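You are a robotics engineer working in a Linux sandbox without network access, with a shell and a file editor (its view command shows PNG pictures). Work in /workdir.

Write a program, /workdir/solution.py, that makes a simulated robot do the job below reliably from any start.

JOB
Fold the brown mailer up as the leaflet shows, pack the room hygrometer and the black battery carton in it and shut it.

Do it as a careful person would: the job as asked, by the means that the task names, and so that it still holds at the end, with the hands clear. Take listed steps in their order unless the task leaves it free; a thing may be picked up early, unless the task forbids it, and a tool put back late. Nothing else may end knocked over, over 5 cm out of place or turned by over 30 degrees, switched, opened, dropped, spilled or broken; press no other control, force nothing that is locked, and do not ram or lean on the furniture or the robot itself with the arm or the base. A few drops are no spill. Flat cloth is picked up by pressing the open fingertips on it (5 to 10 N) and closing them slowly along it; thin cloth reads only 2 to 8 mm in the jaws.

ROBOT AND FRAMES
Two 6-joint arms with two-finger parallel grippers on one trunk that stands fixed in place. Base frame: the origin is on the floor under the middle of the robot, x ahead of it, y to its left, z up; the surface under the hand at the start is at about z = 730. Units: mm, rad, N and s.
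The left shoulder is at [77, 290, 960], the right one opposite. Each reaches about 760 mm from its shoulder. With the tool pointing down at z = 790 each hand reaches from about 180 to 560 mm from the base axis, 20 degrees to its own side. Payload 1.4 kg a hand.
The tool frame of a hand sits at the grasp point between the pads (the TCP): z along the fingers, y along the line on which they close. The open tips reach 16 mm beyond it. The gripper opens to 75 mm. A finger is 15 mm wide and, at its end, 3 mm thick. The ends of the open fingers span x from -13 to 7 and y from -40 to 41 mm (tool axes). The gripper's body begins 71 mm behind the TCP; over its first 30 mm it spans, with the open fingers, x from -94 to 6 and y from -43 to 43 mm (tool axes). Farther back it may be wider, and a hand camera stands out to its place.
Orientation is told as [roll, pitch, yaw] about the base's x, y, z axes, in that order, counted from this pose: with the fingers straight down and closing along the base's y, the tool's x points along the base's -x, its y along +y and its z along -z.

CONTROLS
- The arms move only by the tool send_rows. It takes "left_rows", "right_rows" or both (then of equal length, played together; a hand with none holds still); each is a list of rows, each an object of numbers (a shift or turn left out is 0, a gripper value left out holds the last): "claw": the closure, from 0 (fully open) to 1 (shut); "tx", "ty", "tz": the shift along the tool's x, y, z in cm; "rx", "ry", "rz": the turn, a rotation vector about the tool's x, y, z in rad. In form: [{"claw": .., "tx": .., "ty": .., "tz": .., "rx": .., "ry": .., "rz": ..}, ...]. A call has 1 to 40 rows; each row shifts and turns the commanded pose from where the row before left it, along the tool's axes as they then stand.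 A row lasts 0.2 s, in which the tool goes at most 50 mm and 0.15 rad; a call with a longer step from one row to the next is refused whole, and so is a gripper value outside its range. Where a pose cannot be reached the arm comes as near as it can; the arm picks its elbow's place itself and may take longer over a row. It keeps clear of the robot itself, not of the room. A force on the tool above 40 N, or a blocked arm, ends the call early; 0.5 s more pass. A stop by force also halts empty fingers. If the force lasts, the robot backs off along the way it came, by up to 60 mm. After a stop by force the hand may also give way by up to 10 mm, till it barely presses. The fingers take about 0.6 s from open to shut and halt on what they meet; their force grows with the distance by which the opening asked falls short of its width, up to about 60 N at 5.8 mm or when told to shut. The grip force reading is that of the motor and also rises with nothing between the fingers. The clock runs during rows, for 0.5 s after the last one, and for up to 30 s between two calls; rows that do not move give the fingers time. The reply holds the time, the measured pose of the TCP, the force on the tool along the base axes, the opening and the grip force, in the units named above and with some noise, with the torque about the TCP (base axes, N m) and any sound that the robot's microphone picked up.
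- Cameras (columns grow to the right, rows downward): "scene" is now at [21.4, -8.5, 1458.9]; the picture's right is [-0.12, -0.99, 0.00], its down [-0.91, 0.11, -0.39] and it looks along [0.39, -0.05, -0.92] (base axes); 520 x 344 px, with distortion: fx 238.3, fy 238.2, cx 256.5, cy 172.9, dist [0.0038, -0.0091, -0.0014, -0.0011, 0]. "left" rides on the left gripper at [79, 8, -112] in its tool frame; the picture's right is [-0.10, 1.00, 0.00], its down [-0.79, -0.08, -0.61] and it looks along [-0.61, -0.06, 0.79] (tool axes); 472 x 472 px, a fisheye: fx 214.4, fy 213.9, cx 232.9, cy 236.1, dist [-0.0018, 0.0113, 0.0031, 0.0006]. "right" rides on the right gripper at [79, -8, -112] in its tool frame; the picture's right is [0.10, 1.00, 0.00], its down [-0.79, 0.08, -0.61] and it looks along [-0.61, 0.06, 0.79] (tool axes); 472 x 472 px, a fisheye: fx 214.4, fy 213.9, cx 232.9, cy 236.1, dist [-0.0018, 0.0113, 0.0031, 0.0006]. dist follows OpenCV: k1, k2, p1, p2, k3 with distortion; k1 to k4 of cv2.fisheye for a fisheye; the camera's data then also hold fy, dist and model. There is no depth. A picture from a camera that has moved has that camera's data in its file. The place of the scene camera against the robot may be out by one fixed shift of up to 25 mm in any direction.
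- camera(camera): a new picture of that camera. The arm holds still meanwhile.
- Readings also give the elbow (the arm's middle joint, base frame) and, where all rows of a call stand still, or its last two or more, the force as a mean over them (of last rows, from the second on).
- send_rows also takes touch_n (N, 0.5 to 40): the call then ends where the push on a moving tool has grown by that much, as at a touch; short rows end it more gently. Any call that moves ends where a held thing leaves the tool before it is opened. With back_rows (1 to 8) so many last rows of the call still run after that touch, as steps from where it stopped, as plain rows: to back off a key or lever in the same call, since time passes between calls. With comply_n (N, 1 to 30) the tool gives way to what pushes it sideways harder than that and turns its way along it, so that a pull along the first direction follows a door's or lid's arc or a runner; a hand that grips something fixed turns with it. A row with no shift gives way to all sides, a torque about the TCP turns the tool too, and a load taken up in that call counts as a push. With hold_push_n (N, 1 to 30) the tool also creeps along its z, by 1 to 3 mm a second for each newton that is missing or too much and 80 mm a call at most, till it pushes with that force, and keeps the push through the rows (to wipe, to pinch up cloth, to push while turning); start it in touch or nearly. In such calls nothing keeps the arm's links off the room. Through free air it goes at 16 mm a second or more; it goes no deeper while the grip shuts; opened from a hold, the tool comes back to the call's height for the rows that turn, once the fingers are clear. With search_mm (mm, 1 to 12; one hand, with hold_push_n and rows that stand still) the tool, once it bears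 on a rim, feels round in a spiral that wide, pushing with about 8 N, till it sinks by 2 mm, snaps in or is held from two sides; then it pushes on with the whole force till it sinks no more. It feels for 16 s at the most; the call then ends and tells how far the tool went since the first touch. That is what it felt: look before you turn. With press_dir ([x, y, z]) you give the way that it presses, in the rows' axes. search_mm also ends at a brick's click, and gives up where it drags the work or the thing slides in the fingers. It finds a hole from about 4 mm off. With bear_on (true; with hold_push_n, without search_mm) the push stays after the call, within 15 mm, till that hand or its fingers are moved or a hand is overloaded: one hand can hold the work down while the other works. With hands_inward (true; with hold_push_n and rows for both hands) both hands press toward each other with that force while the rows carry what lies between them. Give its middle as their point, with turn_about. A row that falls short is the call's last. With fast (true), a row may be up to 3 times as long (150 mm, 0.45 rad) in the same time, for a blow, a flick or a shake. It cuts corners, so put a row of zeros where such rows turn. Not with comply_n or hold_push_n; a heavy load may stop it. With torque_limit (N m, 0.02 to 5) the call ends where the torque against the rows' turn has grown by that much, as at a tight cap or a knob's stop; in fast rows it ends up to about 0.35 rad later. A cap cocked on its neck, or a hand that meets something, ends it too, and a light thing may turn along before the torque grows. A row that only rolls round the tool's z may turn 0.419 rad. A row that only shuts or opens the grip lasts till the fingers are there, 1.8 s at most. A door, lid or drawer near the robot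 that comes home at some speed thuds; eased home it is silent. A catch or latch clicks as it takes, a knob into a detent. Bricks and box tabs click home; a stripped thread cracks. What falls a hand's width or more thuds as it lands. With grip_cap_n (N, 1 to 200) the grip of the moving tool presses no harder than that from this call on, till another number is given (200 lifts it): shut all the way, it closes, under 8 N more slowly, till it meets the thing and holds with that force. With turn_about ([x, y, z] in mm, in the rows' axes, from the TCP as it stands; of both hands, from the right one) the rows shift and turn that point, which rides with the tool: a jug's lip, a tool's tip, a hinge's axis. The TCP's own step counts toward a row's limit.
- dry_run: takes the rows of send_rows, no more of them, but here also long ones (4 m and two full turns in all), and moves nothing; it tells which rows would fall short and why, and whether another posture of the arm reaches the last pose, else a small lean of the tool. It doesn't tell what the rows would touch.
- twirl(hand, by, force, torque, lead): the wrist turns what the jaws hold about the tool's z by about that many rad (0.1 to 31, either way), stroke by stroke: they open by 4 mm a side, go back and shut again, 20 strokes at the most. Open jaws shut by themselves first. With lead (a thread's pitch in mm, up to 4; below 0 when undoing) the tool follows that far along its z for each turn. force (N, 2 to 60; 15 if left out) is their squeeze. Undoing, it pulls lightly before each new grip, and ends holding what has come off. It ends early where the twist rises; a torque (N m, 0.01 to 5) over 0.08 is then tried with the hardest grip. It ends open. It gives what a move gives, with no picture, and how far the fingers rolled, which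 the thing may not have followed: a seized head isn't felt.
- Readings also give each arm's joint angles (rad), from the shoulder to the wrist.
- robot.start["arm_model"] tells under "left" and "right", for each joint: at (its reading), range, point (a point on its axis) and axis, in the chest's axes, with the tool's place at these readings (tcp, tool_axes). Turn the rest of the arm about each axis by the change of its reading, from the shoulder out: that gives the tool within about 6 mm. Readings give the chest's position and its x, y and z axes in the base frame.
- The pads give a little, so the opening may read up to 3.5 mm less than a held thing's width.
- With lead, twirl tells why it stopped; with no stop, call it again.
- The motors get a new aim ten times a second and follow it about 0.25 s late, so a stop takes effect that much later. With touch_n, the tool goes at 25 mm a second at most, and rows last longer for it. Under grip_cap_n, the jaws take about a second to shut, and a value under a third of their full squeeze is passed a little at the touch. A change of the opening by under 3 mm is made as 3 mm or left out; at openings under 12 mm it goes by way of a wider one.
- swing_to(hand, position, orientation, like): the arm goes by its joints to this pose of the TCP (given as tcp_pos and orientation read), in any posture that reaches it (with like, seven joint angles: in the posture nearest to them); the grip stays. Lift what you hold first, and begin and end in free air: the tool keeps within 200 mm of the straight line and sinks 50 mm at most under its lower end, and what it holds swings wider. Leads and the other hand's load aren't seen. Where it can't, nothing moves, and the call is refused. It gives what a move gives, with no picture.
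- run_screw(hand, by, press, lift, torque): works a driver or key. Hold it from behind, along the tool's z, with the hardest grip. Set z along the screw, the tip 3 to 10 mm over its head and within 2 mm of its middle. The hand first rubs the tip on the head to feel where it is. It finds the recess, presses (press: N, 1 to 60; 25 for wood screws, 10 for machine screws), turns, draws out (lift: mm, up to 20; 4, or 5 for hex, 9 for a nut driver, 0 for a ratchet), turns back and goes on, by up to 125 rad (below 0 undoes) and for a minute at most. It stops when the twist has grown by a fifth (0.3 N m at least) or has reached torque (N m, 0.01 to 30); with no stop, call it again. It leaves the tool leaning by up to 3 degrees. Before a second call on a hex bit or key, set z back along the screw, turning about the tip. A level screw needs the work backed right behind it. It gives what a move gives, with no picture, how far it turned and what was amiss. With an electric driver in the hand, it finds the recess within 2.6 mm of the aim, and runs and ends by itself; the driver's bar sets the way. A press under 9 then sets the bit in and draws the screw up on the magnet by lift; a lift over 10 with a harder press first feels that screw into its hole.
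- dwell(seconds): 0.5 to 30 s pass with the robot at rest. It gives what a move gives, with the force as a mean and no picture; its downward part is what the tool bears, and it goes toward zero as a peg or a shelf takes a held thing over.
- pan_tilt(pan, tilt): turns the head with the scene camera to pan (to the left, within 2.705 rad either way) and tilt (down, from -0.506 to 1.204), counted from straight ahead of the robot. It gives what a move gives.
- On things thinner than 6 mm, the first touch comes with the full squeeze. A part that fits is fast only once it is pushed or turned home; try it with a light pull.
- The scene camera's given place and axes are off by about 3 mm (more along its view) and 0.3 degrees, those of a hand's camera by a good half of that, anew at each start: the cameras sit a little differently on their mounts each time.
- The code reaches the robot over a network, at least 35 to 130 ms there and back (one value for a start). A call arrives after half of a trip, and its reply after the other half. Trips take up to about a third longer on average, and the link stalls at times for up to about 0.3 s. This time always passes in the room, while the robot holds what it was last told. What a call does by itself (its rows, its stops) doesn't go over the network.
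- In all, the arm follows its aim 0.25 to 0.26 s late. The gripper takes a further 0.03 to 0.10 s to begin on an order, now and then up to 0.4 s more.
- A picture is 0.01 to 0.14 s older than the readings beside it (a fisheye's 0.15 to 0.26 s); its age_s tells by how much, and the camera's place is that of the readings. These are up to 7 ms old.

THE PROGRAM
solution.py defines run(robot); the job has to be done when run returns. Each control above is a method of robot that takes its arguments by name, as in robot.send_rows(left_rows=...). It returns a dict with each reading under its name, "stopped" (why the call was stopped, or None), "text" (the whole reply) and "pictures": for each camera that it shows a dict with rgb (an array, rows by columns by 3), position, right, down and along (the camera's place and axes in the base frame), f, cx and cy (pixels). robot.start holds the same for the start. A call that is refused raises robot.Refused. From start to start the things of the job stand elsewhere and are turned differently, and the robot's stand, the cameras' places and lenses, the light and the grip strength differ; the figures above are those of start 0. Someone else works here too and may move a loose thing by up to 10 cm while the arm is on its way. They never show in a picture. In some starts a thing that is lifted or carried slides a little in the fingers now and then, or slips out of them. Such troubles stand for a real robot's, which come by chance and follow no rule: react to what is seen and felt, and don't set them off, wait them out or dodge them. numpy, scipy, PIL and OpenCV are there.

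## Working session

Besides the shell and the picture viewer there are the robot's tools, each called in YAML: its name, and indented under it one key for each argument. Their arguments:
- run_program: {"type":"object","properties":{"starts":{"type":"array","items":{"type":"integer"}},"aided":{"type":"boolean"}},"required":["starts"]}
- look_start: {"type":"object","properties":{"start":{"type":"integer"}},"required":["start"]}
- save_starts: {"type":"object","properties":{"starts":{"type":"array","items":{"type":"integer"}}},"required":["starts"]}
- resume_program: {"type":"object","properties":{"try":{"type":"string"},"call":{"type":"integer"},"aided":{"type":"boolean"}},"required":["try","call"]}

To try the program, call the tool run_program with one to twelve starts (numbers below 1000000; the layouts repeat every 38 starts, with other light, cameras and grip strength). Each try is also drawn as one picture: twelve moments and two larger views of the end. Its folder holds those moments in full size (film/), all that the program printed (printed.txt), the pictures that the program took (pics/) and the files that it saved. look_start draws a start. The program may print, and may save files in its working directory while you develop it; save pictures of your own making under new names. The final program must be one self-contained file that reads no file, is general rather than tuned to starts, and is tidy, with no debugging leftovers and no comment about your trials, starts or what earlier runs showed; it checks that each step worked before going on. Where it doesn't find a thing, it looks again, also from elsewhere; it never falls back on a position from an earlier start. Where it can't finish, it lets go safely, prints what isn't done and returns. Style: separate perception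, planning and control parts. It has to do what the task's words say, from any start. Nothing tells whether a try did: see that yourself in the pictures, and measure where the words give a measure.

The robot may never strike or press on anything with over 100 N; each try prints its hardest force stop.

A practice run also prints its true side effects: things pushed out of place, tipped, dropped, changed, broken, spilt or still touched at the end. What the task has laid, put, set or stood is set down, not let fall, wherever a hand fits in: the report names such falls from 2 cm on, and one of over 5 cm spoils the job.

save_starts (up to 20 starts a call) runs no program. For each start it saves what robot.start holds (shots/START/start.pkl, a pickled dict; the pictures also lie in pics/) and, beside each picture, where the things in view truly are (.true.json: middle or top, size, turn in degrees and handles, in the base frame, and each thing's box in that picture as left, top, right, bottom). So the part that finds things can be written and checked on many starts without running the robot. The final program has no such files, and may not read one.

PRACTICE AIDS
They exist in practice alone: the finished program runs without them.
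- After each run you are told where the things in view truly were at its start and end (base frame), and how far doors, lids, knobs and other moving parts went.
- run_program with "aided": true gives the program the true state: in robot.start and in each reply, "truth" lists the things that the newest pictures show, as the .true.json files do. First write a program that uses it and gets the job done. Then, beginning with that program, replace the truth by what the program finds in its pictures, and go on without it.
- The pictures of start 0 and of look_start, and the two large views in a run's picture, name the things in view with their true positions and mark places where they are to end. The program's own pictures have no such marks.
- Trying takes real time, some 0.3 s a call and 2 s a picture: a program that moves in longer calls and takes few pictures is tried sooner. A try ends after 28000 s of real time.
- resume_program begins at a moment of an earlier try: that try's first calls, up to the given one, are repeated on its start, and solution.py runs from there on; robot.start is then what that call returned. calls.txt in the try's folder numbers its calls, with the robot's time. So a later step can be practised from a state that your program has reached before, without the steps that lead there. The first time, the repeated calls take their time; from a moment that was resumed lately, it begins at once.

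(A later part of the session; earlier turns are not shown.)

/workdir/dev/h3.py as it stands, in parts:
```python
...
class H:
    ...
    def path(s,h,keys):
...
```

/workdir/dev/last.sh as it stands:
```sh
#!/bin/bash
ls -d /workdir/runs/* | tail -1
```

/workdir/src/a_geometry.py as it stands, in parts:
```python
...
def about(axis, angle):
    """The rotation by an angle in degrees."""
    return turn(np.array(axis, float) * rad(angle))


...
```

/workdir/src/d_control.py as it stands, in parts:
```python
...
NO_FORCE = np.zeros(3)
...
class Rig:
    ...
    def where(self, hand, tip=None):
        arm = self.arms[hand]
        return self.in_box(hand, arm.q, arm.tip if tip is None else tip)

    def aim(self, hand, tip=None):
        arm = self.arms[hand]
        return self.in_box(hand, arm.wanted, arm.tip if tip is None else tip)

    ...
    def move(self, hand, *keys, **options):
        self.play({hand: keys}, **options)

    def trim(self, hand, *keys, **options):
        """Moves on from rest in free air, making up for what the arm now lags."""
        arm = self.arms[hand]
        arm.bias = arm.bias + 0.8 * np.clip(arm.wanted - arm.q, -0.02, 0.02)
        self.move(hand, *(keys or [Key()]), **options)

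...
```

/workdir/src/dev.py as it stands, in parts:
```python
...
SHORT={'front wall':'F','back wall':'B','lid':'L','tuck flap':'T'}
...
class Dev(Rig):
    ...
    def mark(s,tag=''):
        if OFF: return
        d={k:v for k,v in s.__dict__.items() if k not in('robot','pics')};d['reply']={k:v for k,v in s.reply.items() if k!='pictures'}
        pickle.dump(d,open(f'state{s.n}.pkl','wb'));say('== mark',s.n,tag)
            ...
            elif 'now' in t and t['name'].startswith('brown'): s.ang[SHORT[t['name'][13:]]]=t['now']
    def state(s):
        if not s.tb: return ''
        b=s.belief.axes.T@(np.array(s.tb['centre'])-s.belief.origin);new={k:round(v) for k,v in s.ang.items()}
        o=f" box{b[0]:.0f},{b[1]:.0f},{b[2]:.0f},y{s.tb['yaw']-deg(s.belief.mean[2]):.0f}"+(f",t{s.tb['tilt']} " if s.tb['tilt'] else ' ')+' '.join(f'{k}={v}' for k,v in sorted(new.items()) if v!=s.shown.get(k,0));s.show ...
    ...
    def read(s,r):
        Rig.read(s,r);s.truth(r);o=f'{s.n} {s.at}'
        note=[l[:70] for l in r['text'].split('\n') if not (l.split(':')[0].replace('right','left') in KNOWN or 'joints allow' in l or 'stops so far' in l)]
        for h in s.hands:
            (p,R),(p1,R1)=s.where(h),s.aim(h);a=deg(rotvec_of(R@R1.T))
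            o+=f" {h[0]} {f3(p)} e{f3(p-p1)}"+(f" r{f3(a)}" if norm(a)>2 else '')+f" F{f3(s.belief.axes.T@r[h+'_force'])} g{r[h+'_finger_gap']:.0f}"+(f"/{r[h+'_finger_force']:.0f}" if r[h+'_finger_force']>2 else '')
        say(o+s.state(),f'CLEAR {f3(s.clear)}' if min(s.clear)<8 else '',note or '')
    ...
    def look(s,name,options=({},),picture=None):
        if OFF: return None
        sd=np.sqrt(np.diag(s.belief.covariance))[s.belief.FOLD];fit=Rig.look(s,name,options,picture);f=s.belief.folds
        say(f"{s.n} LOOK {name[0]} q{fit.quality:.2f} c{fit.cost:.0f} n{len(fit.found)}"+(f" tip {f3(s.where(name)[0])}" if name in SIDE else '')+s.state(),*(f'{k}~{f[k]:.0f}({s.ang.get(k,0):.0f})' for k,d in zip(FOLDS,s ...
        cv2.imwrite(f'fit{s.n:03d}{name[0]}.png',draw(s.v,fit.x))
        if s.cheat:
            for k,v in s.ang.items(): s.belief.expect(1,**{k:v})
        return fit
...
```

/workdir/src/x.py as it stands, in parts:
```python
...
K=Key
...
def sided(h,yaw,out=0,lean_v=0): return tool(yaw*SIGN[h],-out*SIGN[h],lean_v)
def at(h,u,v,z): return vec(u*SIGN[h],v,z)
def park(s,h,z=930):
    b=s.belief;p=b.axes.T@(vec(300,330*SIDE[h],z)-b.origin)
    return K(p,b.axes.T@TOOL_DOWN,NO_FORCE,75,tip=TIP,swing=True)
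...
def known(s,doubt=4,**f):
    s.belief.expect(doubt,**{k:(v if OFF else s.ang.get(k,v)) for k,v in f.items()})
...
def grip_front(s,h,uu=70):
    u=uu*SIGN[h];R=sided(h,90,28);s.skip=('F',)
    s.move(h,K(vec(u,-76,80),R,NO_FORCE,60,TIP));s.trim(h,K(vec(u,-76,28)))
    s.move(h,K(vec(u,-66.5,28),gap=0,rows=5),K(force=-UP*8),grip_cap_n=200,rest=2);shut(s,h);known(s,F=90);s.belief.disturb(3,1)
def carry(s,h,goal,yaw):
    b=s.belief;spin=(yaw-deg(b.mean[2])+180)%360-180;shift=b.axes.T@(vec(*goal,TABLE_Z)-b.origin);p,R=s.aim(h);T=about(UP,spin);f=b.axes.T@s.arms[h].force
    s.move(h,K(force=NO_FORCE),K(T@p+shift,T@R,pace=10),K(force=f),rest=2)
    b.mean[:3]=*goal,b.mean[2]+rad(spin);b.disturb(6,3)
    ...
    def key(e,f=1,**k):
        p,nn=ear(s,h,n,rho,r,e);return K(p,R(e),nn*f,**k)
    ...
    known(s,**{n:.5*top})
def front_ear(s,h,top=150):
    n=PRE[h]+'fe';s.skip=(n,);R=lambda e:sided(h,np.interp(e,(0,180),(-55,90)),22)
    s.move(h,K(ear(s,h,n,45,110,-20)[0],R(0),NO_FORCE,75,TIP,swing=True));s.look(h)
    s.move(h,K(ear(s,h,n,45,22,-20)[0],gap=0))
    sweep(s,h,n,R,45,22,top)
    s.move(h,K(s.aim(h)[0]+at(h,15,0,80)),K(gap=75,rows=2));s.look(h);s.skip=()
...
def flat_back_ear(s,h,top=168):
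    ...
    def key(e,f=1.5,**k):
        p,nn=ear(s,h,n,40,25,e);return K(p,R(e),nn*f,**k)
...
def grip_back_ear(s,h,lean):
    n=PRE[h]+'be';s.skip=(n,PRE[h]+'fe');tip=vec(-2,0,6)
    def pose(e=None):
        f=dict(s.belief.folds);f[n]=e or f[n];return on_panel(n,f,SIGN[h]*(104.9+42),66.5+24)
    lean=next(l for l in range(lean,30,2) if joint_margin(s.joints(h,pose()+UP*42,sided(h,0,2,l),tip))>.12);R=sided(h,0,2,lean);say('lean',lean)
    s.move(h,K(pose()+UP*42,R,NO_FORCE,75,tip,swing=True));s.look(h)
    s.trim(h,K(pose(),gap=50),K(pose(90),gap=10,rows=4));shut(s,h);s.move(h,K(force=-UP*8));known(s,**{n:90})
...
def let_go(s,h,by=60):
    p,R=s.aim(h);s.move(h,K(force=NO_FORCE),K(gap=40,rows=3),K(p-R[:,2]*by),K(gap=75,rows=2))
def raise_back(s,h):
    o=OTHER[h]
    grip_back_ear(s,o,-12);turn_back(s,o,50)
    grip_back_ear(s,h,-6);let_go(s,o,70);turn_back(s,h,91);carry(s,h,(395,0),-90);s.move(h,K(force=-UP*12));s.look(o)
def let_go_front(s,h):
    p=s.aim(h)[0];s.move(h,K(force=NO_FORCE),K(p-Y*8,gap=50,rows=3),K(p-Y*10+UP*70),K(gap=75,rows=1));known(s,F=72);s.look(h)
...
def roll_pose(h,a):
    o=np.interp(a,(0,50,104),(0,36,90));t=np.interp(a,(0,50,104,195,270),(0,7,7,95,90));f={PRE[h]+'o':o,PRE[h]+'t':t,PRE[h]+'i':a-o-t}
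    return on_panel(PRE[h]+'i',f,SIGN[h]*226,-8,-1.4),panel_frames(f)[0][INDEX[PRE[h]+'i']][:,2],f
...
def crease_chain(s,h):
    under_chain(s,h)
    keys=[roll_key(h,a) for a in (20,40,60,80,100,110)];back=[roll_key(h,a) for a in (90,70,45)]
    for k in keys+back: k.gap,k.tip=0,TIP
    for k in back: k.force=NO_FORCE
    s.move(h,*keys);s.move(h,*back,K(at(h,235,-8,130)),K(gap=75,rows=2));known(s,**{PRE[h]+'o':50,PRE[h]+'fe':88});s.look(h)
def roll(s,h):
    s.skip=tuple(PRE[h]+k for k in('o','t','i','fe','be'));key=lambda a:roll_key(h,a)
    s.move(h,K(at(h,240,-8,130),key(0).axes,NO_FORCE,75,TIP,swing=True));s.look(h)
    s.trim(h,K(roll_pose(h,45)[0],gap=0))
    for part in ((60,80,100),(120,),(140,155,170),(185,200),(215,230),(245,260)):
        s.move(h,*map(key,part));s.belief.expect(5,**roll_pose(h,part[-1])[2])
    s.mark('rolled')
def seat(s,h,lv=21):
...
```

```bash
cd /workdir; d=$(sh dev/last.sh); cat $d/log.txt | cut -c1-150
```

```text
58 let_go_fr:120 l -63,-67,101 e2,2,3 F-1,-1,-2 g75 box5,9,2,y1 F=73 lo=0  
59 LOOK l q0.63 c6 n115 tip -67,-73,102 box2,6,2,y1  F~73(73)
60 run:6 l -300,-68,200 e0,-1,1 F1,-1,-3 g75 box2,6,2,y1   
61 grip_fron:61 r 70,-79,81 e0,-3,1 F-1,2,-0 g61 box2,6,2,y1   
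62 grip_fron:61 r 71,-78,24 e1,-2,-4 F-1,0,2 g61 box2,6,2,y1   
63 grip_fron:62 r 68,-69,26 e-2,-2,-2 F-1,-1,13 g2/58 box1,3,2,y1 F=89  
64 front_ear:83 l -148,-92,108 e-2,-3,-3 F0,1,1 g75 box1,3,2,y1   
65 LOOK l q0.45 c2 n94 tip -149,-93,107 box1,1,2,y0  F~90(89)
66 front_ear:84 l -148,-92,21 e-2,-5,-2 F0,0,2 g0/44 box1,1,2,y0   
67 sweep:78 l -70,-41,24 e-2,-1,-0 F0,3,-1 g0/44 box2,1,2,y0 lfe=149  
68 sweep:79 l -136,-36,24 e-2,-3,-1 F0,3,-2 g0/44 box2,1,2,y0 lfe=78  
69 front_ear:86 l -150,-32,106 e0,1,2 F0,0,-3 g75 box2,1,2,y0   
70 LOOK l q0.55 c1 n113 tip -149,-32,105 box2,1,2,y0  lfe~77(78)
71 flat_back:92 l -209,91,45 e-4,-1,-1 F1,-3,0 g75 box2,1,2,y0   
72 LOOK l q0.48 c8 n110 tip -210,87,39 box4,1,2,y1 
73 flat_back:93 l -193,92,11 e2,0,0 F1,-4,1 g0/43 box4,1,2,y1   
74 flat_back:94 r 75,-69,35 e-2,0,1 F-2,0,4 g2/58 box6,0,19,y1,t9 ro=9  
75 flat_back:95 l -140,89,8 e3,-3,-3 F-2,4,-2 g0/43 box6,1,19,y1,t9 B=1 lbe=2  
76 flat_back:95 r 69,-71,26 e-2,-2,-2 F0,-1,10 g2/58 box6,2,2,y-0 B=0 F=90 lbe=31 ro=1  
77 flat_back:99 l -63,87,9 e4,-5,-5 F0,-1,2 g0/44 box6,2,2,y-0 lbe=169  
78 flat_back:100 l -132,89,99 e3,-1,-1 F1,0,-2 g75 box6,2,2,y-0 lbe=89  
79 LOOK l q0.50 c3 n95 tip -135,88,100 box5,2,2,y-0  lbe~88(89)
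80 under_cha:135 l -273,-11,49 e1,-4,-1 F-2,2,-2 g75 box5,2,2,y-0   
81 LOOK l q0.59 c3 n66 tip -271,-14,50 box5,2,2,y-0 
82 under_cha:136 l -266,-10,11 e-1,-2,-0 F-1,-1,2 g0/40 box5,2,2,y-0   
83 under_cha:137 r 75,-69,33 e0,1,0 F-2,2,4 g2/58 box7,1,15,y1,t7 B=1 F=89 ro=7  
84 under_cha:138 l -216,-7,12 e-1,1,1 F-3,0,-2 g0/39 box7,1,15,y1,t7 lo=1  
85 under_cha:138 r 70,-72,26 e0,-2,-2 F4,-2,11 g2/59 box6,1,2,y-0 B=0 F=90 li=5 lo=11 lt=6 ro=1  
86 crease_ch:149 l -87,-11,117 e5,-3,1 F0,1,2 g0/39 box6,2,2,y-0 li=-1 lo=2 lt=15  
87 crease_ch:149 l -235,-5,133 e0,3,3 F0,-1,-1 g75 box6,2,2,y-0   
88 LOOK l q0.51 c1 n127 tip -236,-4,132 box6,1,2,y-0  lfe~78(78) lo~-1(2) lt~1(15)
89 carry:65 r 86,-89,27 e-4,1,-1 F-2,1,12 g2/58 box21,-17,3,y1,t1 F=89  
90 let_go_fr:120 r 69,-77,100 e-1,3,2 F2,-1,-2 g75 box1,5,2,y1 F=74  
91 LOOK r q0.63 c1 n115 tip 68,-81,101 box1,1,2,y1  F~72(74)
== mark 91 creased
lean -6
92 grip_back:107 l -102,90,89 e3,-1,3 F-2,-6,-0 g75 box1,1,2,y1   
93 LOOK l q0.44 c4 n106 tip -99,91,89 box3,2,2,y0 
94 grip_back:108 l -107,91,42 e-2,0,-1 F-2,-6,1 g10 box3,2,2,y0   
95 shut:58 l -107,91,42 e-2,0,-1 F-1,-6,1 g2/58 box1,2,2,y0 F=73 ro=0  
96 grip_back:108 l -108,92,41 e-3,1,-2 F1,2,11 g2/58 box1,2,2,y0   
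97 turn_back:111 l -106,50,46 e-1,0,-0 F1,3,4 g2/58 box2,2,1,y0 B=50 lbe=88  
lean -6
98 grip_back:107 r 106,51,89 e-1,1,1 F2,-5,0 g75 box2,2,1,y0 rw=1  
99 LOOK r q0.64 c3 n120 tip 102,53,90 box-1,2,1,y1  B~49(50) lbe~89(88)
100 grip_back:108 r 104,49,46 e-1,-1,-1 F2,-3,1 g10 box-1,2,1,y1   
101 shut:58 r 104,49,46 e-1,-1,-1 F0,-3,1 g2/58 box-1,2,1,y1   
102 grip_back:108 r 105,49,43 e0,-1,-3 F-1,1,11 g2/58 box-1,2,2,y1   
103 let_go:114 l -113,0,97 e-3,0,-0 F1,3,-1 g75 box-2,3,2,y0 rbe=87  
104 turn_back:111 r 104,19,22 e0,-5,-3 F-1,3,4 g2/58 box-2,5,3,y-2,t1 B=90 rbe=84 ro=1  
105 carry:65 r 114,58,20 e0,-8,-5 F-2,-3,13 g2/58 box3,47,2,y-4 rbe=82 rw=-1  
106 raise_bac:118 r 105,14,18 e0,-10,-7 F-2,-4,16 g2/58 box-6,5,2,y-4   
107 LOOK l q0.64 c3 n56 tip -114,-53,96 box-2,4,2,y1  B~89(90) rbe~84(82)
== mark 107 B
108 roll:152 l -243,-8,129 e-3,0,-2 F2,-2,-0 g75 box-2,4,2,y1   
109 LOOK l q0.62 c4 n96 tip -241,-4,128 box-0,5,2,y1 
110 roll:153 l -199,-13,73 e3,-5,1 F0,0,2 g0/40 box-0,5,2,y1   
111 roll:155 l -99,-16,121 e6,-8,3 F-1,1,1 g53 box-0,5,2,y1   
112 roll:155 l -76,-19,110 e7,-11,-3 F-1,0,3 g64 box-0,5,2,y1   
113 roll:155 l -59,-20,58 e-5,-12,-18 r-2,3,0 F-1,0,2 g75 box4,-1,2,y4 F=74 lfe=76 rbe=85  
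114 roll:155 l -65,-16,37 e-9,-8,-12 r-1,2,0 F-1,-1,-2 g62 box4,-1,2,y4 B=91  
115 roll:155 l -77,-14,25 e-7,-6,-3 F-2,-2,-2 g42 box4,-1,2,y5,t1 lfe=77 rbe=86  
116 roll:155 l -91,-10,19 e1,-2,2 F-2,-3,0 g18 box4,-1,2,y4 lbe=89 lfe=83 rbe=85  
== mark 116 rolled
117 seat:159 l -102,-10,19 e2,-2,-1 F2,3,-0 g2/58 box4,-1,2,y4 lbe=91 lfe=89  
118 seat:163 l -103,-11,19 e1,-3,-1 F2,4,0 g3/15 box4,-1,2,y4 lbe=90 lfe=88 rbe=86  
119 seat:164 l -112,-14,0 e-8,-6,-8 F-1,-1,26 g3/11 box5,-2,1,y5 lbe=85 lfe=84 lo=0 rbe=85 rfe=78 ro=0  
120 seat:165 l -102,-10,112 e3,-2,2 F0,0,-1 g75 box4,0,2,y4 B=92 L=-2 lbe=86 lfe=78 lo=2 lw=-2  
121 LOOK l q0.59 c10 n70 tip -105,-10,115 box3,-1,2,y3  rbe~82(85) lo~95(2) lt~94(15) li~83(-1) lw~2(-2)
== mark 121 left
```

```bash
cd /workdir; python3 - <<'E'
t=open('src/x.py').read()
t=t.replace("def front_ear(s,h,top=150)","def front_ear(s,h,top=168)")
t=t.replace("sided(h,0,2,l)","sided(h,0,-3,l)").replace("sided(h,0,2,lean)","sided(h,0,-3,lean)")
open('src/x.py','w').write(t)
E
cat > solution.py <<'E'
import sys; sys.path.insert(0,'/workdir/src')
from x import *
@guard
def run(robot):
    s=Dev(robot,(45,57))
    let_go_front(s,'left');s.move('left',park(s,'left'));grip_front(s,'right');s.mark('F')
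    front_ear(s,'left');flat_back_ear(s,'left');crease_chain(s,'left');carry(s,'right',(350,10),-90);let_go_front(s,'right');s.mark('creased')
    raise_back(s,'right');s.mark('B')
    roll(s,'left');seat(s,'left');s.mark('left')
E
OFF=1 python3 -c "import solution,dev;solution.run(None)" | grep -v fin
```

```text
lean -6
lean -6
carry:65 PANEL -1 body L 115,69,25
roll:155 PANEL 5 body lw -55,-8,76
roll:155 PANEL 5 body lw -56,-8,49
```

resume_program:
  try: "045_start24"
  call: 57
  aided: true

```text
start 24: the program ran to its end; ended at 240 s after 64 calls; force stops 0; side effects: pk box right back ear is still touched; pk box lid is still touched; picture: runs/054_start24/film.png
truly, at the start (base frame, mm): brown mailer middle [359.0, 28.0, 731.0], turned -87.0 degrees; room hygrometer middle [452.0, 359.0, 740.0], turned 58.0 degrees; brown mailer inside top [363.0, 28.0, 733.0], turned -87.0 degrees; black battery carton middle [382.0, -278.0, 738.0], turned 76.0 degrees; brown mailer left wall top middle [348.0, 202.0, 731.0], turned to 0.0 degrees (shut 90.0, open 0.0); brown mailer left outer wall middle [351.0, 167.0, 731.0], turned to 0.0 degrees (shut 90.0, open 0.0); brown mailer left inner wall middle [346.0, 236.0, 731.0], turned to 0.0 degrees (shut 90.0, open 0.0); brown mailer left front ear middle [254.0, 156.0, 731.0], turned to -0.0 degrees (shut 90.0, open 0.0); brown mailer left back ear middle [447.0, 168.0, 731.0], turned to 0.0 degrees (shut 90.0, open 0.0); brown mailer right front ear middle [270.0, -113.0, 731.0], turned to -0.0 degrees (shut 90.0, open 0.0); brown mailer right wall top middle [369.0, -147.0, 731.0], turned to 0.0 degrees (shut 90.0, open 0.0); brown mailer right outer wall middle [367.0, -112.0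, 731.0], turned to 0.0 degrees (shut 90.0, open 0.0); brown mailer right inner wall middle [371.0, -181.0, 731.0], turned to 0.0 degrees (shut 90.0, open 0.0); brown mailer right back ear middle [463.0, -101.0, 731.0], turned to 0.0 degrees (shut 90.0, open 0.0); brown mailer front wall middle [261.0, 22.0, 731.0], turned to 0.0 degrees (shut 90.0, open 0.0); brown mailer back wall middle [457.0, 34.0, 731.0], turned to -0.0 degrees (shut 90.0, open 0.0)
truly, at the end (base frame, mm): brown mailer middle [386.0, 3.0, 732.0], turned -85.0 degrees; room hygrometer middle [452.0, 359.0, 740.0], turned 58.0 degrees; brown mailer inside top [390.0, 4.0, 733.0], turned -85.0 degrees; black battery carton middle [382.0, -278.0, 738.0], turned 76.0 degrees; brown mailer right back ear middle [431.0, -96.0, 761.0], turned to 94.1 degrees (shut 90.0, open 0.0); brown mailer right outer wall middle [399.0, -136.0, 732.0], turned to 0.3 degrees (shut 90.0, open 0.0); brown mailer right front ear middle [349.0, -111.0, 769.0], turned to 79.0 degrees (shut 90.0, open 0.0); brown mailer right wall top middle [402.0, -171.0, 732.0], turned to 0.0 degrees (shut 90.0, open 0.0); brown mailer left lid wing middle [440.0, 130.0, 861.0], turned to 1.3 degrees (shut 90.0, open 0.0); brown mailer left front ear middle [330.0, 103.0, 769.0], turned to 91.0 degrees (shut 90.0, open 0.0); brown mailer right inner wall middle [405.0, -205.0, 732.0], turned to -0.0 degrees (shut 90.0, open 0.0); brown mailer left back ear middle [412.0, 112.0, 761.0], turned to 87.9 degrees (shut 90.0, open 0.0); brown mailer back wall middle [451.0, 9.0, 763.0], turned to 91.7 degrees (shut 90.0, open 0.0); brown mailer left wall top middle [371.0, 167.0, 767.0], turned to -0.7 degrees (shut 90.0, open 0.0);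 brown mailer right lid wing middle [462.0, -111.0, 861.0], turned to 1.3 degrees (shut 90.0, open 0.0); brown mailer left outer wall middle [373.0, 138.0, 749.0], turned to 32.6 degrees (shut 90.0, open 0.0)
truly, parts that move: brown mailer left wall top turns from 90 (shut) to 0 (open) degrees: 0 at the start, -0.7 to 11.2 on the way, -0.7 at the end; brown mailer left outer wall turns from 90 (shut) to 0 (open) degrees: 0 at the start, 0 to 90.4 on the way, 32.6 at the end; brown mailer left inner wall turns from 90 (shut) to 0 (open) degrees: 0 at the start, -0.4 to 9.6 on the way, -0.4 at the end; brown mailer left front ear turns from 90 (shut) to 0 (open) degrees: -0 at the start, -1.2 to 172 on the way, 91 at the end; brown mailer left back ear turns from 90 (shut) to 0 (open) degrees: 0 at the start, 0 to 168.1 on the way, 87.9 at the end; brown mailer right front ear turns from 90 (shut) to 0 (open) degrees: -0 at the start, -0 to 79.7 on the way, 79 at the end; brown mailer right wall top turns from 90 (shut) to 0 (open) degrees: 0 at the start, 0 to 0 on the way, 0 at the end; brown mailer right outer wall turns from 90 (shut) to 0 (open) degrees: 0 at the start, 0 to 9.5 on the way, 0.3 at the end
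```

```bash
cd /workdir; d=$(sh dev/last.sh); cat $d/log.txt | cut -c1-150 | awk '$1>=66 && $1<=70 || $1>=85'
```

```text
== mark 63 F
66 front_ear:84 l -147,-92,21 e-1,-6,-2 F-1,1,1 g0/42 box1,1,2,y0   
67 sweep:78 l -65,-51,24 e-3,2,1 F0,3,-1 g0/42 box1,1,2,y0 lfe=172  
68 sweep:79 l -129,-31,22 e-1,-2,-2 F0,2,-2 g0/42 box1,1,2,y0 lfe=91  
69 front_ear:86 l -143,-29,106 e0,0,2 F0,-1,-3 g75 box1,1,2,y0   
70 LOOK l q0.57 c2 n113 tip -142,-28,104 box3,1,2,y0  lfe~90(91)
85 under_cha:138 r 70,-71,27 e-2,-2,-1 F1,-2,11 g2/58 box6,2,2,y-0 B=0 F=90 li=6 lo=12 lt=6 ro=1  
86 crease_ch:149 l -91,-9,117 e0,-1,0 F-2,1,3 g0/43 box6,2,2,y-0 li=10 lo=90 lt=11  
87 crease_ch:149 l -236,-5,132 e-1,4,2 F0,-1,-1 g75 box6,2,2,y-0 li=1 lo=44 lt=1  
88 LOOK l q0.55 c1 n110 tip -237,-4,133 box6,2,2,y-0  lfe~91(91) lo~44(44)
89 carry:65 r 86,-88,27 e-5,0,-1 F-2,0,12 g2/58 box20,-16,2,y1 F=89  
90 let_go_fr:120 r 68,-75,102 e-3,4,4 F-1,2,-2 g75 box-1,4,2,y1 F=74 lo=43  
91 LOOK r q0.61 c1 n121 tip 69,-79,103 box0,1,2,y0  F~72(74)
== mark 91 creased
lean -4
92 grip_back:107 l -104,90,87 e2,-1,2 F-3,-7,0 g75 box0,1,2,y0   
93 LOOK l q0.47 c4 n95 tip -99,91,88 box3,1,2,y-0 
94 grip_back:108 l -108,89,42 e-3,-2,-1 F-2,-5,1 g10 box3,1,2,y-0 F=73 lbe=85  
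95 shut:58 l -107,89,42 e-2,-1,-1 F-1,-3,-0 g2/58 box-5,3,2,y-0 lbe=94 lfe=90 lo=42 rfe=79 ro=0  
96 grip_back:108 l -108,89,41 e-3,-1,-2 F0,1,10 g2/58 box-5,3,2,y-0   
97 turn_back:111 l -107,48,44 e-3,-2,-3 F2,3,4 g2/58 box-5,2,1,y1 B=50 lbe=93  
lean -6
98 grip_back:107 r 106,50,89 e0,0,1 F2,-4,1 g75 box-5,2,1,y1 rw=1  
99 LOOK r q0.65 c2 n112 tip 108,52,90 box-2,1,1,y2  B~49(50) lbe~96(93)
100 grip_back:108 r 106,49,46 e1,-1,-1 F1,-3,1 g10 box-2,1,1,y2 rbe=83  
101 shut:58 r 101,49,46 e-4,0,-0 F2,-4,0 g2/58 box-0,1,2,y2 rbe=92  
102 grip_back:108 r 100,50,44 e-5,1,-3 F-2,4,12 g2/58 box-0,1,1,y2   
103 let_go:114 l -102,-2,96 e-3,0,1 F1,1,-1 g75 box-0,1,2,y2 lbe=88  
104 turn_back:111 r 98,23,23 e-6,-1,-1 r0,3,-1 F-1,2,4 g2/58 box-0,1,1,y2 B=91  
105 carry:65 r 112,61,22 e-10,-4,-3 r0,3,0 F-2,-3,12 g2/58 box14,33,2,y5 rbe=94  
106 raise_bac:118 r 95,18,20 e-10,-6,-5 r-1,3,1 F-1,-3,17 g2/58 box-3,-9,2,y5   
107 LOOK l q0.62 c3 n44 tip -121,-27,96 box-1,1,2,y1  B~86(91) rbe~91(94) lbe~94(88)
== mark 107 B
108 roll:152 l -241,-9,125 e-1,-1,-5 F1,-1,-1 g75 box-1,1,2,y1 L=-2 li=0 lt=-1  
109 LOOK l q0.53 c4 n77 tip -237,-8,123 box1,2,2,y1 
110 roll:153 l -201,-12,74 e1,-4,1 F-1,0,2 g0/41 box1,2,2,y1 lo=32  
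111 roll:155 l -101,-11,123 e4,-3,4 F-1,-3,2 g53 box1,2,2,y1   
112 roll:155 l -79,-15,113 e4,-7,0 F-1,-2,2 g64 box1,2,2,y1   
113 roll:155 l -62,-21,60 e-7,-13,-16 r-2,3,-0 F0,0,2 g75 box1,2,2,y1 lo=27  
114 roll:155 l -63,-13,42 e-7,-5,-7 F0,0,-1 g62 box1,2,2,y1 lo=32  
115 roll:155 l -73,-10,28 e-3,-2,0 F-2,-2,0 g41 box1,2,2,y1   
116 roll:155 l -91,-8,21 e1,0,4 F-3,-2,1 g18 box1,2,2,y1 lfe=91  
== mark 116 rolled
117 seat:159 l -104,-9,21 e0,-1,1 F3,4,0 g2/58 box1,2,1,y1 lbe=92 lfe=92  
118 seat:163 l -104,-9,21 e0,-1,1 F2,3,-0 g2/14 box1,2,2,y1 lfe=91  
119 seat:164 l -108,-11,2 e-4,-3,-6 F-1,-1,25 g3/10 box1,2,1,y1 B=92 lfe=92 lo=33  
120 seat:165 l -105,-8,116 e0,0,6 F0,0,-1 g75 box1,2,2,y1 lbe=88 lfe=91  
121 LOOK l q0.63 c3 n55 tip -104,-9,116 box1,1,2,y1  lo~94(33) lt~93(-1) li~82(-0)
== mark 121 left
```

```bash
cd /workdir; python3 - <<'E'
t=open('src/x.py').read()
t=t.replace("""    s.move(h,K(at(h,240,-8,130),key(0).axes,NO_FORCE,75,TIP,swing=True));s.look(h)
    s.trim(h,K(roll_pose(h,45)[0],gap=0))
""","""    s.move(h,K(at(h,265,-8,130),key(0).axes,NO_FORCE,75,TIP,swing=True));s.look(h)
    s.trim(h,K(gap=0,rows=3),K(at(h,255,-8,50)),K(roll_pose(h,32)[0]))
""").replace("((60,80,100),(120,)","((45,60,80,100),(120,)")
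open('src/x.py','w').write(t)
E
cat > solution.py <<'E'
import sys; sys.path.insert(0,'/workdir/src')
from x import *
@guard
def run(robot):
    s=Dev(robot,(54,107))
    roll(s,'left');seat(s,'left');s.mark('left')
E
OFF=1 python3 -c "import solution,dev;solution.run(None)" | grep -v fin
```

```text
roll:155 PANEL 5 body lw -55,-8,76
roll:155 PANEL 5 body lw -56,-8,49
```

resume_program:
  try: "054_start24"
  call: 107
  aided: true

```text
start 24: the program ran to its end; ended at 255 s after 17 calls; force stops 0; side effects: pk box right back ear is still touched; pk box lid is still touched; picture: runs/055_start24/film.png
truly, at the start (base frame, mm): brown mailer middle [359.0, 28.0, 731.0], turned -87.0 degrees; room hygrometer middle [452.0, 359.0, 740.0], turned 58.0 degrees; brown mailer inside top [363.0, 28.0, 733.0], turned -87.0 degrees; black battery carton middle [382.0, -278.0, 738.0], turned 76.0 degrees; brown mailer left wall top middle [348.0, 202.0, 731.0], turned to 0.0 degrees (shut 90.0, open 0.0); brown mailer left outer wall middle [351.0, 167.0, 731.0], turned to 0.0 degrees (shut 90.0, open 0.0); brown mailer left inner wall middle [346.0, 236.0, 731.0], turned to 0.0 degrees (shut 90.0, open 0.0); brown mailer left front ear middle [254.0, 156.0, 731.0], turned to -0.0 degrees (shut 90.0, open 0.0); brown mailer left back ear middle [447.0, 168.0, 731.0], turned to 0.0 degrees (shut 90.0, open 0.0); brown mailer right front ear middle [270.0, -113.0, 731.0], turned to -0.0 degrees (shut 90.0, open 0.0); brown mailer right wall top middle [369.0, -147.0, 731.0], turned to 0.0 degrees (shut 90.0, open 0.0); brown mailer right outer wall middle [367.0, -112.0, 731.0], turned to 0.0 degrees (shut 90.0, open 0.0); brown mailer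 right inner wall middle [371.0, -181.0, 731.0], turned to 0.0 degrees (shut 90.0, open 0.0); brown mailer right back ear middle [463.0, -101.0, 731.0], turned to 0.0 degrees (shut 90.0, open 0.0); brown mailer front wall middle [261.0, 22.0, 731.0], turned to 0.0 degrees (shut 90.0, open 0.0); brown mailer back wall middle [457.0, 34.0, 731.0], turned to -0.0 degrees (shut 90.0, open 0.0)
truly, at the end (base frame, mm): brown mailer middle [391.0, 5.0, 732.0], turned -87.0 degrees; room hygrometer middle [452.0, 359.0, 740.0], turned 58.0 degrees; brown mailer inside top [395.0, 5.0, 733.0], turned -87.0 degrees; black battery carton middle [382.0, -278.0, 738.0], turned 77.0 degrees; brown mailer right back ear middle [433.0, -96.0, 761.0], turned to 93.1 degrees (shut 90.0, open 0.0); brown mailer right outer wall middle [399.0, -135.0, 732.0], turned to 0.5 degrees (shut 90.0, open 0.0); brown mailer left inner wall middle [385.0, 124.0, 802.0], turned to 71.5 degrees (shut 90.0, open 0.0); brown mailer right front ear middle [350.0, -108.0, 769.0], turned to 79.1 degrees (shut 90.0, open 0.0); brown mailer right wall top middle [401.0, -170.0, 732.0], turned to 0.0 degrees (shut 90.0, open 0.0); brown mailer left lid wing middle [450.0, 128.0, 862.0], turned to 0.3 degrees (shut 90.0, open 0.0); brown mailer left wall top middle [383.0, 152.0, 786.0], turned to 31.9 degrees (shut 90.0, open 0.0); brown mailer left front ear middle [339.0, 109.0, 770.0], turned to 87.0 degrees (shut 90.0, open 0.0); brown mailer left outer wall middle [384.0, 133.0, 757.0], turned to 51.8 degrees (shut 90.0, open 0.0); brown mailer left back ear middle [421.0, 112.0, 762.0], turned to 88.2 degrees (shut 90.0, open 0.0); brown mailer right inner wall middle [403.0, -204.0, 732.0],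 turned to -0.0 degrees (shut 90.0, open 0.0); brown mailer back wall middle [457.0, 8.0, 764.0], turned to 91.1 degrees (shut 90.0, open 0.0)
truly, parts that move: brown mailer left wall top turns from 90 (shut) to 0 (open) degrees: 0 at the start, -0.6 to 59.7 on the way, 31.9 at the end; brown mailer left outer wall turns from 90 (shut) to 0 (open) degrees: 0 at the start, 0 to 90.5 on the way, 51.8 at the end; brown mailer left inner wall turns from 90 (shut) to 0 (open) degrees: 0 at the start, -0.4 to 123.8 on the way, 71.5 at the end; brown mailer left front ear turns from 90 (shut) to 0 (open) degrees: -0 at the start, -1.2 to 172 on the way, 87 at the end; brown mailer left back ear turns from 90 (shut) to 0 (open) degrees: 0 at the start, 0 to 168.1 on the way, 88.2 at the end; brown mailer right front ear turns from 90 (shut) to 0 (open) degrees: -0 at the start, -0 to 79.7 on the way, 79.1 at the end; brown mailer right wall top turns from 90 (shut) to 0 (open) degrees: 0 at the start, 0 to 0 on the way, 0 at the end; brown mailer right outer wall turns from 90 (shut) to 0 (open) degrees: 0 at the start, 0 to 9.5 on the way, 0.5 at the end
```

```bash
cd /workdir; d=$(sh dev/last.sh); cat $d/log.txt | cut -c1-150
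```

```text
108 roll:152 l -267,-9,127 e-2,0,-3 F2,-2,1 g75 box-1,1,2,y1 L=-2 li=0 lt=-1  
109 LOOK l q0.54 c2 n78 tip -267,-9,126 box-1,1,2,y1 
110 roll:153 l -212,-11,55 e1,-3,2 F-1,2,-3 g0/44 box-1,1,2,y1 lo=36  
111 roll:155 l -103,-11,121 e3,-3,3 F-2,-3,2 g53 box-1,1,2,y1 lbe=90 lfe=91 li=7 lo=90 lt=8  
112 roll:155 l -81,-13,113 e2,-5,0 F-4,-2,2 g64 box-1,1,1,y1 lfe=93 li=14 lt=25  
113 roll:155 l -62,-11,68 e-7,-3,-8 F-3,1,6 g75 box-1,1,1,y1 lbe=91 lfe=95 li=57 lt=38  
114 roll:155 l -60,-7,54 e-4,1,6 F-1,-1,2 g62/3 box-0,1,1,y1 lbe=90 lfe=92 li=88 lt=24 lw=0 rbe=95  ['stopped in row 7 (left hand): the held thing lef
115 roll:155 l -60,-7,53 e-3,1,4 F-3,-2,4 g62 box-0,1,1,y1 li=89  
116 roll:155 l -68,-3,46 e2,5,17 F-7,-5,14 g44/26 box3,3,1,y1 lfe=89 li=106 lo=89 lt=19 rbe=96  
117 roll:155 l -80,-1,37 e12,7,20 r1,-3,-0 F-5,-3,12 g33/50 box5,4,1,y1 lfe=90 li=113 lo=90 lt=27  
== mark 117 rolled
118 seat:159 l -95,-1,36 e9,7,16 r2,-3,1 F-1,0,5 g23/50 box5,4,1,y1 li=116 lt=37  
119 seat:162 l -99,-1,36 e5,7,16 r2,-2,1 F1,2,6 g16/35 box4,4,1,y1 li=117 lt=48  
120 seat:162 l -102,-1,35 e2,7,15 r2,-1,0 F1,-1,2 g8/55 box3,4,2,y1 li=124 lt=55  
121 seat:163 l -102,-1,34 e2,7,14 r2,-1,1 F0,0,2 g9/16 box3,4,2,y1 li=122 lt=56  
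122 seat:164 l -109,-5,2 e-5,3,-6 F-1,0,26 g9/12 box2,4,2,y1 li=120 lt=60 rbe=95  
123 seat:165 l -104,-7,113 e1,1,3 F0,0,-2 g74 box-3,7,2,y-1 lbe=88 lfe=87 li=72 lo=52 lt=32 rbe=93  
124 LOOK l q0.52 c8 n70 tip -103,-10,112 box-2,5,2,y-1  lfe~91(87) lo~97(52) lt~88(32) li~76(72)
== mark 124 left
```

```bash
cd /workdir; cat > solution.py <<'E'
import sys; sys.path.insert(0,'/workdir/src')
from x import *
@guard
def run(robot):
    s=Dev(robot,(55,117));h='left';s.look('scene');R=sided(h,0,0,21)
    s.move(h,K(at(h,104,-8,28),R,NO_FORCE,0,TIP,rows=2),rest=3,grip_cap_n=200)
    for k in range(5):
        s.move(h,K(gap=max(18,s.gap(h)+6),rows=2),K(gap=0,rows=1),rest=4)
    s.look('scene');s.mark()
    s.move(h,K(),rest=2,grip_cap_n=12)
    s.move(h,K(force=at(h,8,0,-10)),K(force=at(h,14,0,-18)),K(at(h,104,-8,18),force=at(h,14,0,-24)),rest=3);s.look('scene')
    s.move(h,K(force=NO_FORCE),K(gap=40,rows=4),K(at(h,105,-8,110)),K(gap=75),rest=2,grip_cap_n=200);s.look('scene')
E
```

```text
(no output)
```

resume_program:
  try: "055_start24"
  call: 117
  aided: true

```text
start 24: the program ran to its end; ended at 252 s after 10 calls; force stops 1, the hardest at 46 N; side effects: pk box right back ear is still touched; pk box left side is still touched; pk box left inner is still touched; pk box lid is still touched; picture: runs/056_start24/film.png
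truly, at the start (base frame, mm): brown mailer middle [359.0, 28.0, 731.0], turned -87.0 degrees; room hygrometer middle [452.0, 359.0, 740.0], turned 58.0 degrees; brown mailer inside top [363.0, 28.0, 733.0], turned -87.0 degrees; black battery carton middle [382.0, -278.0, 738.0], turned 76.0 degrees; brown mailer left wall top middle [348.0, 202.0, 731.0], turned to 0.0 degrees (shut 90.0, open 0.0); brown mailer left outer wall middle [351.0, 167.0, 731.0], turned to 0.0 degrees (shut 90.0, open 0.0); brown mailer left inner wall middle [346.0, 236.0, 731.0], turned to 0.0 degrees (shut 90.0, open 0.0); brown mailer left front ear middle [254.0, 156.0, 731.0], turned to -0.0 degrees (shut 90.0, open 0.0); brown mailer left back ear middle [447.0, 168.0, 731.0], turned to 0.0 degrees (shut 90.0, open 0.0); brown mailer right front ear middle [270.0, -113.0, 731.0], turned to -0.0 degrees (shut 90.0, open 0.0); brown mailer right wall top middle [369.0, -147.0, 731.0], turned to 0.0 degrees (shut 90.0, open 0.0); brown mailer right outer wall middle [367.0, -112.0, 731.0], turned to 0.0 degrees (shut 90.0, open 0.0); brown mailer right inner wall middle [371.0, -181.0, 731.0], turned to 0.0 degrees (shut 90.0, open 0.0); brown mailer right back ear middle [463.0, -101.0, 731.0], turned to 0.0 degrees (shut 90.0, open 0.0); brown mailer front wall middle [261.0, 22.0, 731.0], turned to 0.0 degrees (shut 90.0, open 0.0); brown mailer back wall middle [457.0, 34.0, 731.0], turned to -0.0 degrees (shut 90.0, open 0.0)
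truly, at the end (base frame, mm): brown mailer middle [389.0, 0.0, 732.0], turned -85.0 degrees; room hygrometer middle [452.0, 359.0, 740.0], turned 58.0 degrees; brown mailer inside top [393.0, 0.0, 733.0], turned -85.0 degrees; black battery carton middle [382.0, -278.0, 738.0], turned 77.0 degrees; brown mailer left wall top middle [380.0, 104.0, 796.0], turned to 59.0 degrees (shut 90.0, open 0.0); brown mailer left inner wall middle [381.0, 101.0, 767.0], turned to 120.4 degrees (shut 90.0, open 0.0); brown mailer right back ear middle [434.0, -99.0, 761.0], turned to 95.4 degrees (shut 90.0, open 0.0); brown mailer left outer wall middle [380.0, 107.0, 763.0], turned to 90.4 degrees (shut 90.0, open 0.0); brown mailer left front ear middle [340.0, 101.0, 765.0], turned to 90.0 degrees (shut 90.0, open 0.0); brown mailer left back ear middle [416.0, 107.0, 761.0], turned to 90.0 degrees (shut 90.0, open 0.0); brown mailer right outer wall middle [401.0, -140.0, 732.0], turned to 0.1 degrees (shut 90.0, open 0.0); brown mailer right front ear middle [358.0, -114.0, 765.0], turned to 79.2 degrees (shut 90.0, open 0.0); brown mailer right wall top middle [404.0, -175.0, 732.0], turned to 0.0 degrees (shut 90.0, open 0.0); brown mailer left lid wing middle [445.0, 125.0, 861.0], turned to 0.3 degrees (shut 90.0, open 0.0); brown mailer back wall middle [455.0, 5.0, 763.0], turned to 91.2 degrees (shut 90.0, open 0.0); brown mailer right inner wall middle [407.0, -209.0, 732.0], turned to -0.0 degrees (shut 90.0, open 0.0)
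truly, parts that move: brown mailer left wall top turns from 90 (shut) to 0 (open) degrees: 0 at the start, -0.6 to 59 on the way, 59 at the end; brown mailer left outer wall turns from 90 (shut) to 0 (open) degrees: 0 at the start, 0 to 90.5 on the way, 90.4 at the end; brown mailer left inner wall turns from 90 (shut) to 0 (open) degrees: 0 at the start, -0.4 to 124.2 on the way, 120.4 at the end; brown mailer left front ear turns from 90 (shut) to 0 (open) degrees: -0 at the start, -0 to 95.3 on the way, 90 at the end; brown mailer left back ear turns from 90 (shut) to 0 (open) degrees: 0 at the start, 0 to 91.3 on the way, 90 at the end; brown mailer right front ear turns from 90 (shut) to 0 (open) degrees: -0 at the start, -0 to 79.2 on the way, 79.2 at the end; brown mailer right wall top turns from 90 (shut) to 0 (open) degrees: 0 at the start, 0 to 0 on the way, 0 at the end; brown mailer right outer wall turns from 90 (shut) to 0 (open) degrees: 0 at the start, 0 to 0.3 on the way, 0.1 at the end
```

```bash
cd /workdir; d=$(sh dev/last.sh); cat $d/log.txt | cut -c1-150
```

```text
118 LOOK s q0.68 c1 n42 box5,3,1,y1  lo~90(90) lt~90(27) li~79(113)
119 run:6 l -95,-1,36 e9,7,8 r1,-2,1 F1,2,-0 g23/47 box4,3,1,y1 li=116 lt=38  
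120 run:8 l -99,-1,38 e5,7,10 F0,1,-0 g15/42 box4,3,1,y1 li=118 lt=47  
121 run:8 l -101,-1,38 e3,7,10 F2,2,-0 g8/52 box4,3,2,y1 li=124 lt=54  
122 run:8 l -102,-1,37 e2,7,9 F1,3,0 g8/55 box3,3,2,y1 li=123 lt=56  
123 run:8 l -102,-1,37 e2,7,9 F1,2,-1 g8/40 box3,3,2,y1 lt=57  
124 run:8 l -102,-1,37 e2,7,9 F0,2,1 g8/46 box3,3,2,y1 lt=56  
125 LOOK s q0.68 c1 n49 box3,2,2,y1  lt~27(56) li~113(123)
== mark 125 
126 run:10 l -102,-1,37 e2,7,9 F0,2,-1 g8/45 box3,2,2,y1 li=122 lt=57  
127 run:11 l -106,1,37 e-2,9,19 r2,0,1 F1,-2,4 g9/14 box2,3,2,y1 li=120 lt=59 rbe=95  ['stopped in row 9 (left hand): the force on the tool passed its
EXC Trouble('stopped in row 9 (left hand): the force on the tool passed its limit at 46 N (the readings are from after the stop); the commanded pose i
```

```bash
cd /workdir; python3 - <<'E'
t=open('src/dev.py').read()
t=t.replace("    def state(s):","""        for e,w in (('fe','F'),('be','B')):
            got=[t for t in r.get('truth') or [] if 'now' in t]
            names={SHORT.get(t['name'][13:]):t for t in got}
            for k in ('l'+e,'r'+e):
                if w not in names and k in names and abs(names[k]['now']-90)<12 and 'axis' in names[k]: s.ang[w]=round(deg(np.arctan2(abs(names[k]['axis'][2]),np.hypot(*names[k]['axis'][:2]))),1)
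    def state(s):""")
open('src/dev.py','w').write(t)
E
cat > solution.py <<'E'
import sys; sys.path.insert(0,'/workdir/src')
from x import *
@guard
def run(robot):
    s=Dev(robot,(56,125));h='left';o='right'
    s.move(h,K(gap=12,rows=2),K(gap=0,rows=1),rest=4);let_go(s,o,70);known(s,F=82)
    s.move(o,K(vec(90,-76,110),sided(o,90,28),swing=True));s.look(o);grip_front(s,o,75);s.mark()
    s.move(h,K(),rest=2,grip_cap_n=14)
    p,R=s.aim(o);hinge=vec(p[0],-66.5,1.4);s.move(o,K(hinge+about(-X,5)@(p-hinge),about(-X,5)@R),rest=2)
    p=s.where(h)[0]
    s.move(h,K(p,force=at(h,4,0,-10)),K(force=at(h,8,0,-18)),K(force=at(h,8,0,-25)),rest=3)
    s.move(h,K(s.where(h)[0]-UP*5),rest=3);s.look('scene')
    s.move(h,K(force=NO_FORCE),K(gap=40,rows=4),K(at(h,105,-8,110)),K(gap=75),rest=2,grip_cap_n=200);s.look('scene')
E
OFF=1 python3 -c "import solution,dev;solution.run(None)" | grep -v fin
```

```text
(no output)
```

resume_program:
  try: "056_start24"
  call: 125
  aided: true

```text
start 24: the program ran to its end; ended at 275 s after 14 calls; force stops 0; side effects: none; picture: runs/057_start24/film.png
truly, at the start (base frame, mm): brown mailer middle [359.0, 28.0, 731.0], turned -87.0 degrees; room hygrometer middle [452.0, 359.0, 740.0], turned 58.0 degrees; brown mailer inside top [363.0, 28.0, 733.0], turned -87.0 degrees; black battery carton middle [382.0, -278.0, 738.0], turned 76.0 degrees; brown mailer left wall top middle [348.0, 202.0, 731.0], turned to 0.0 degrees (shut 90.0, open 0.0); brown mailer left outer wall middle [351.0, 167.0, 731.0], turned to 0.0 degrees (shut 90.0, open 0.0); brown mailer left inner wall middle [346.0, 236.0, 731.0], turned to 0.0 degrees (shut 90.0, open 0.0); brown mailer left front ear middle [254.0, 156.0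, 731.0], turned to -0.0 degrees (shut 90.0, open 0.0); brown mailer left back ear middle [447.0, 168.0, 731.0], turned to 0.0 degrees (shut 90.0, open 0.0); brown mailer right front ear middle [270.0, -113.0, 731.0], turned to -0.0 degrees (shut 90.0, open 0.0); brown mailer right wall top middle [369.0, -147.0, 731.0], turned to 0.0 degrees (shut 90.0, open 0.0); brown mailer right outer wall middle [367.0, -112.0, 731.0], turned to 0.0 degrees (shut 90.0, open 0.0); brown mailer right inner wall middle [371.0, -181.0, 731.0], turned to 0.0 degrees (shut 90.0, open 0.0); brown mailer right back ear middle [463.0, -101.0, 731.0], turned to 0.0 degrees (shut 90.0, open 0.0); brown mailer front wall middle [261.0, 22.0, 731.0], turned to 0.0 degrees (shut 90.0, open 0.0); brown mailer back wall middle [457.0, 34.0, 731.0], turned to -0.0 degrees (shut 90.0, open 0.0)
truly, at the end (base frame, mm): brown mailer middle [382.0, 7.0, 732.0], turned -86.0 degrees; room hygrometer middle [452.0, 359.0, 740.0], turned 58.0 degrees; brown mailer inside top [386.0, 7.0, 733.0], turned -86.0 degrees; black battery carton middle [382.0, -281.0, 738.0], turned 80.0 degrees; brown mailer right front ear middle [342.0, -107.0, 769.0], turned to 79.1 degrees (shut 90.0, open 0.0); brown mailer left inner wall middle [373.0, 128.0, 804.0], turned to 66.2 degrees (shut 90.0, open 0.0); brown mailer left wall top middle [372.0, 154.0, 785.0], turned to 29.9 degrees (shut 90.0, open 0.0); brown mailer front wall middle [306.0, 2.0, 761.0], turned to 73.4 degrees (shut 90.0, open 0.0); brown mailer right outer wall middle [391.0, -133.0, 732.0], turned to 0.3 degrees (shut 90.0, open 0.0); brown mailer left front ear middle [328.0, 109.0, 769.0], turned to 88.7 degrees (shut 90.0, open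 0.0); brown mailer right back ear middle [455.0, -94.0, 774.0], turned to 88.1 degrees (shut 90.0, open 0.0); brown mailer left outer wall middle [373.0, 134.0, 756.0], turned to 51.8 degrees (shut 90.0, open 0.0); brown mailer left back ear middle [441.0, 119.0, 774.0], turned to 84.1 degrees (shut 90.0, open 0.0); brown mailer right wall top middle [393.0, -168.0, 732.0], turned to 0.0 degrees (shut 90.0, open 0.0); brown mailer back wall middle [470.0, 13.0, 754.0], turned to 44.9 degrees (shut 90.0, open 0.0); brown mailer right inner wall middle [396.0, -202.0, 732.0], turned to -0.0 degrees (shut 90.0, open 0.0)
truly, parts that move: brown mailer left wall top turns from 90 (shut) to 0 (open) degrees: 0 at the start, 0 to 60.5 on the way, 29.9 at the end; brown mailer left outer wall turns from 90 (shut) to 0 (open) degrees: 0 at the start, 0 to 90.5 on the way, 51.8 at the end; brown mailer left inner wall turns from 90 (shut) to 0 (open) degrees: 0 at the start, 0 to 124.2 on the way, 66.2 at the end; brown mailer left front ear turns from 90 (shut) to 0 (open) degrees: -0 at the start, -0 to 90 on the way, 88.7 at the end; brown mailer left back ear turns from 90 (shut) to 0 (open) degrees: 0 at the start, 0 to 90 on the way, 84.1 at the end; brown mailer right front ear turns from 90 (shut) to 0 (open) degrees: -0 at the start, -0 to 79.2 on the way, 79.1 at the end; brown mailer right wall top turns from 90 (shut) to 0 (open) degrees: 0 at the start, 0 to 0 on the way, 0 at the end; brown mailer right outer wall turns from 90 (shut) to 0 (open) degrees: 0 at the start, -0.2 to 0.3 on the way, 0.3 at the end
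```

```bash
cd /workdir; d=$(sh dev/last.sh); cat $d/log.txt | cut -c1-150
```

```text
126 run:6 l -102,-2,37 e2,7,9 F0,2,-0 g8/31 box3,2,2,y1 F=83 li=122 lt=57  
127 let_go:114 r 80,17,126 e-23,32,44 r12,8,-1 F0,2,-1 g75 box5,2,4,y1,t1 L=-1 li=121 lt=58 rbe=88  
128 run:7 r 69,-48,145 e-21,28,36 r12,8,-1 F-1,0,-2 g75 box5,1,4,y1   
129 LOOK r q0.55 c8 n85 tip 66,-49,141 box4,1,4,y1  F~83(83) rbe~95(88)
130 grip_fron:61 r 53,-45,112 e-22,31,32 r11,8,-1 F1,-1,0 g60 box4,1,4,y1   
131 grip_fron:61 r 46,-31,61 e-29,45,33 r11,7,-1 F0,0,1 g60 box4,1,4,y-0 lt=59  
132 grip_fron:62 r 58,-41,41 e-17,26,13 r7,3,-1 F0,0,2 g0/43 box3,-0,3,y-0   
== mark 132 
133 run:8 l -101,-2,38 e4,6,10 F0,1,-1 g8/31 box3,-0,3,y-0   
134 run:9 r 57,-32,46 e-18,32,18 r8,4,-1 F0,-4,0 g0/43 box3,-0,3,y-0   
135 run:11 l -115,-6,31 e-13,-4,-8 r0,2,0 F5,-1,28 g8/32 box2,-2,2,y-0 li=120 lt=60  
136 run:12 l -116,-5,30 e-1,1,4 F6,-5,34 g8/32 box2,-2,3,y-0,t1 li=119  
137 LOOK s q0.65 c2 n42 box1,1,3,y0,t1  F~78(83)
138 run:13 l -103,-7,113 e2,1,3 F0,0,-3 g75 box-8,-1,2,y0 B=45 F=73 lfe=89 li=66 lo=52 lt=30  
139 LOOK s q0.35 c0 n43 box-8,-1,2,y0  F~83(73) B~91(45) lo~90(52) lt~60(30) li~119(66)
```

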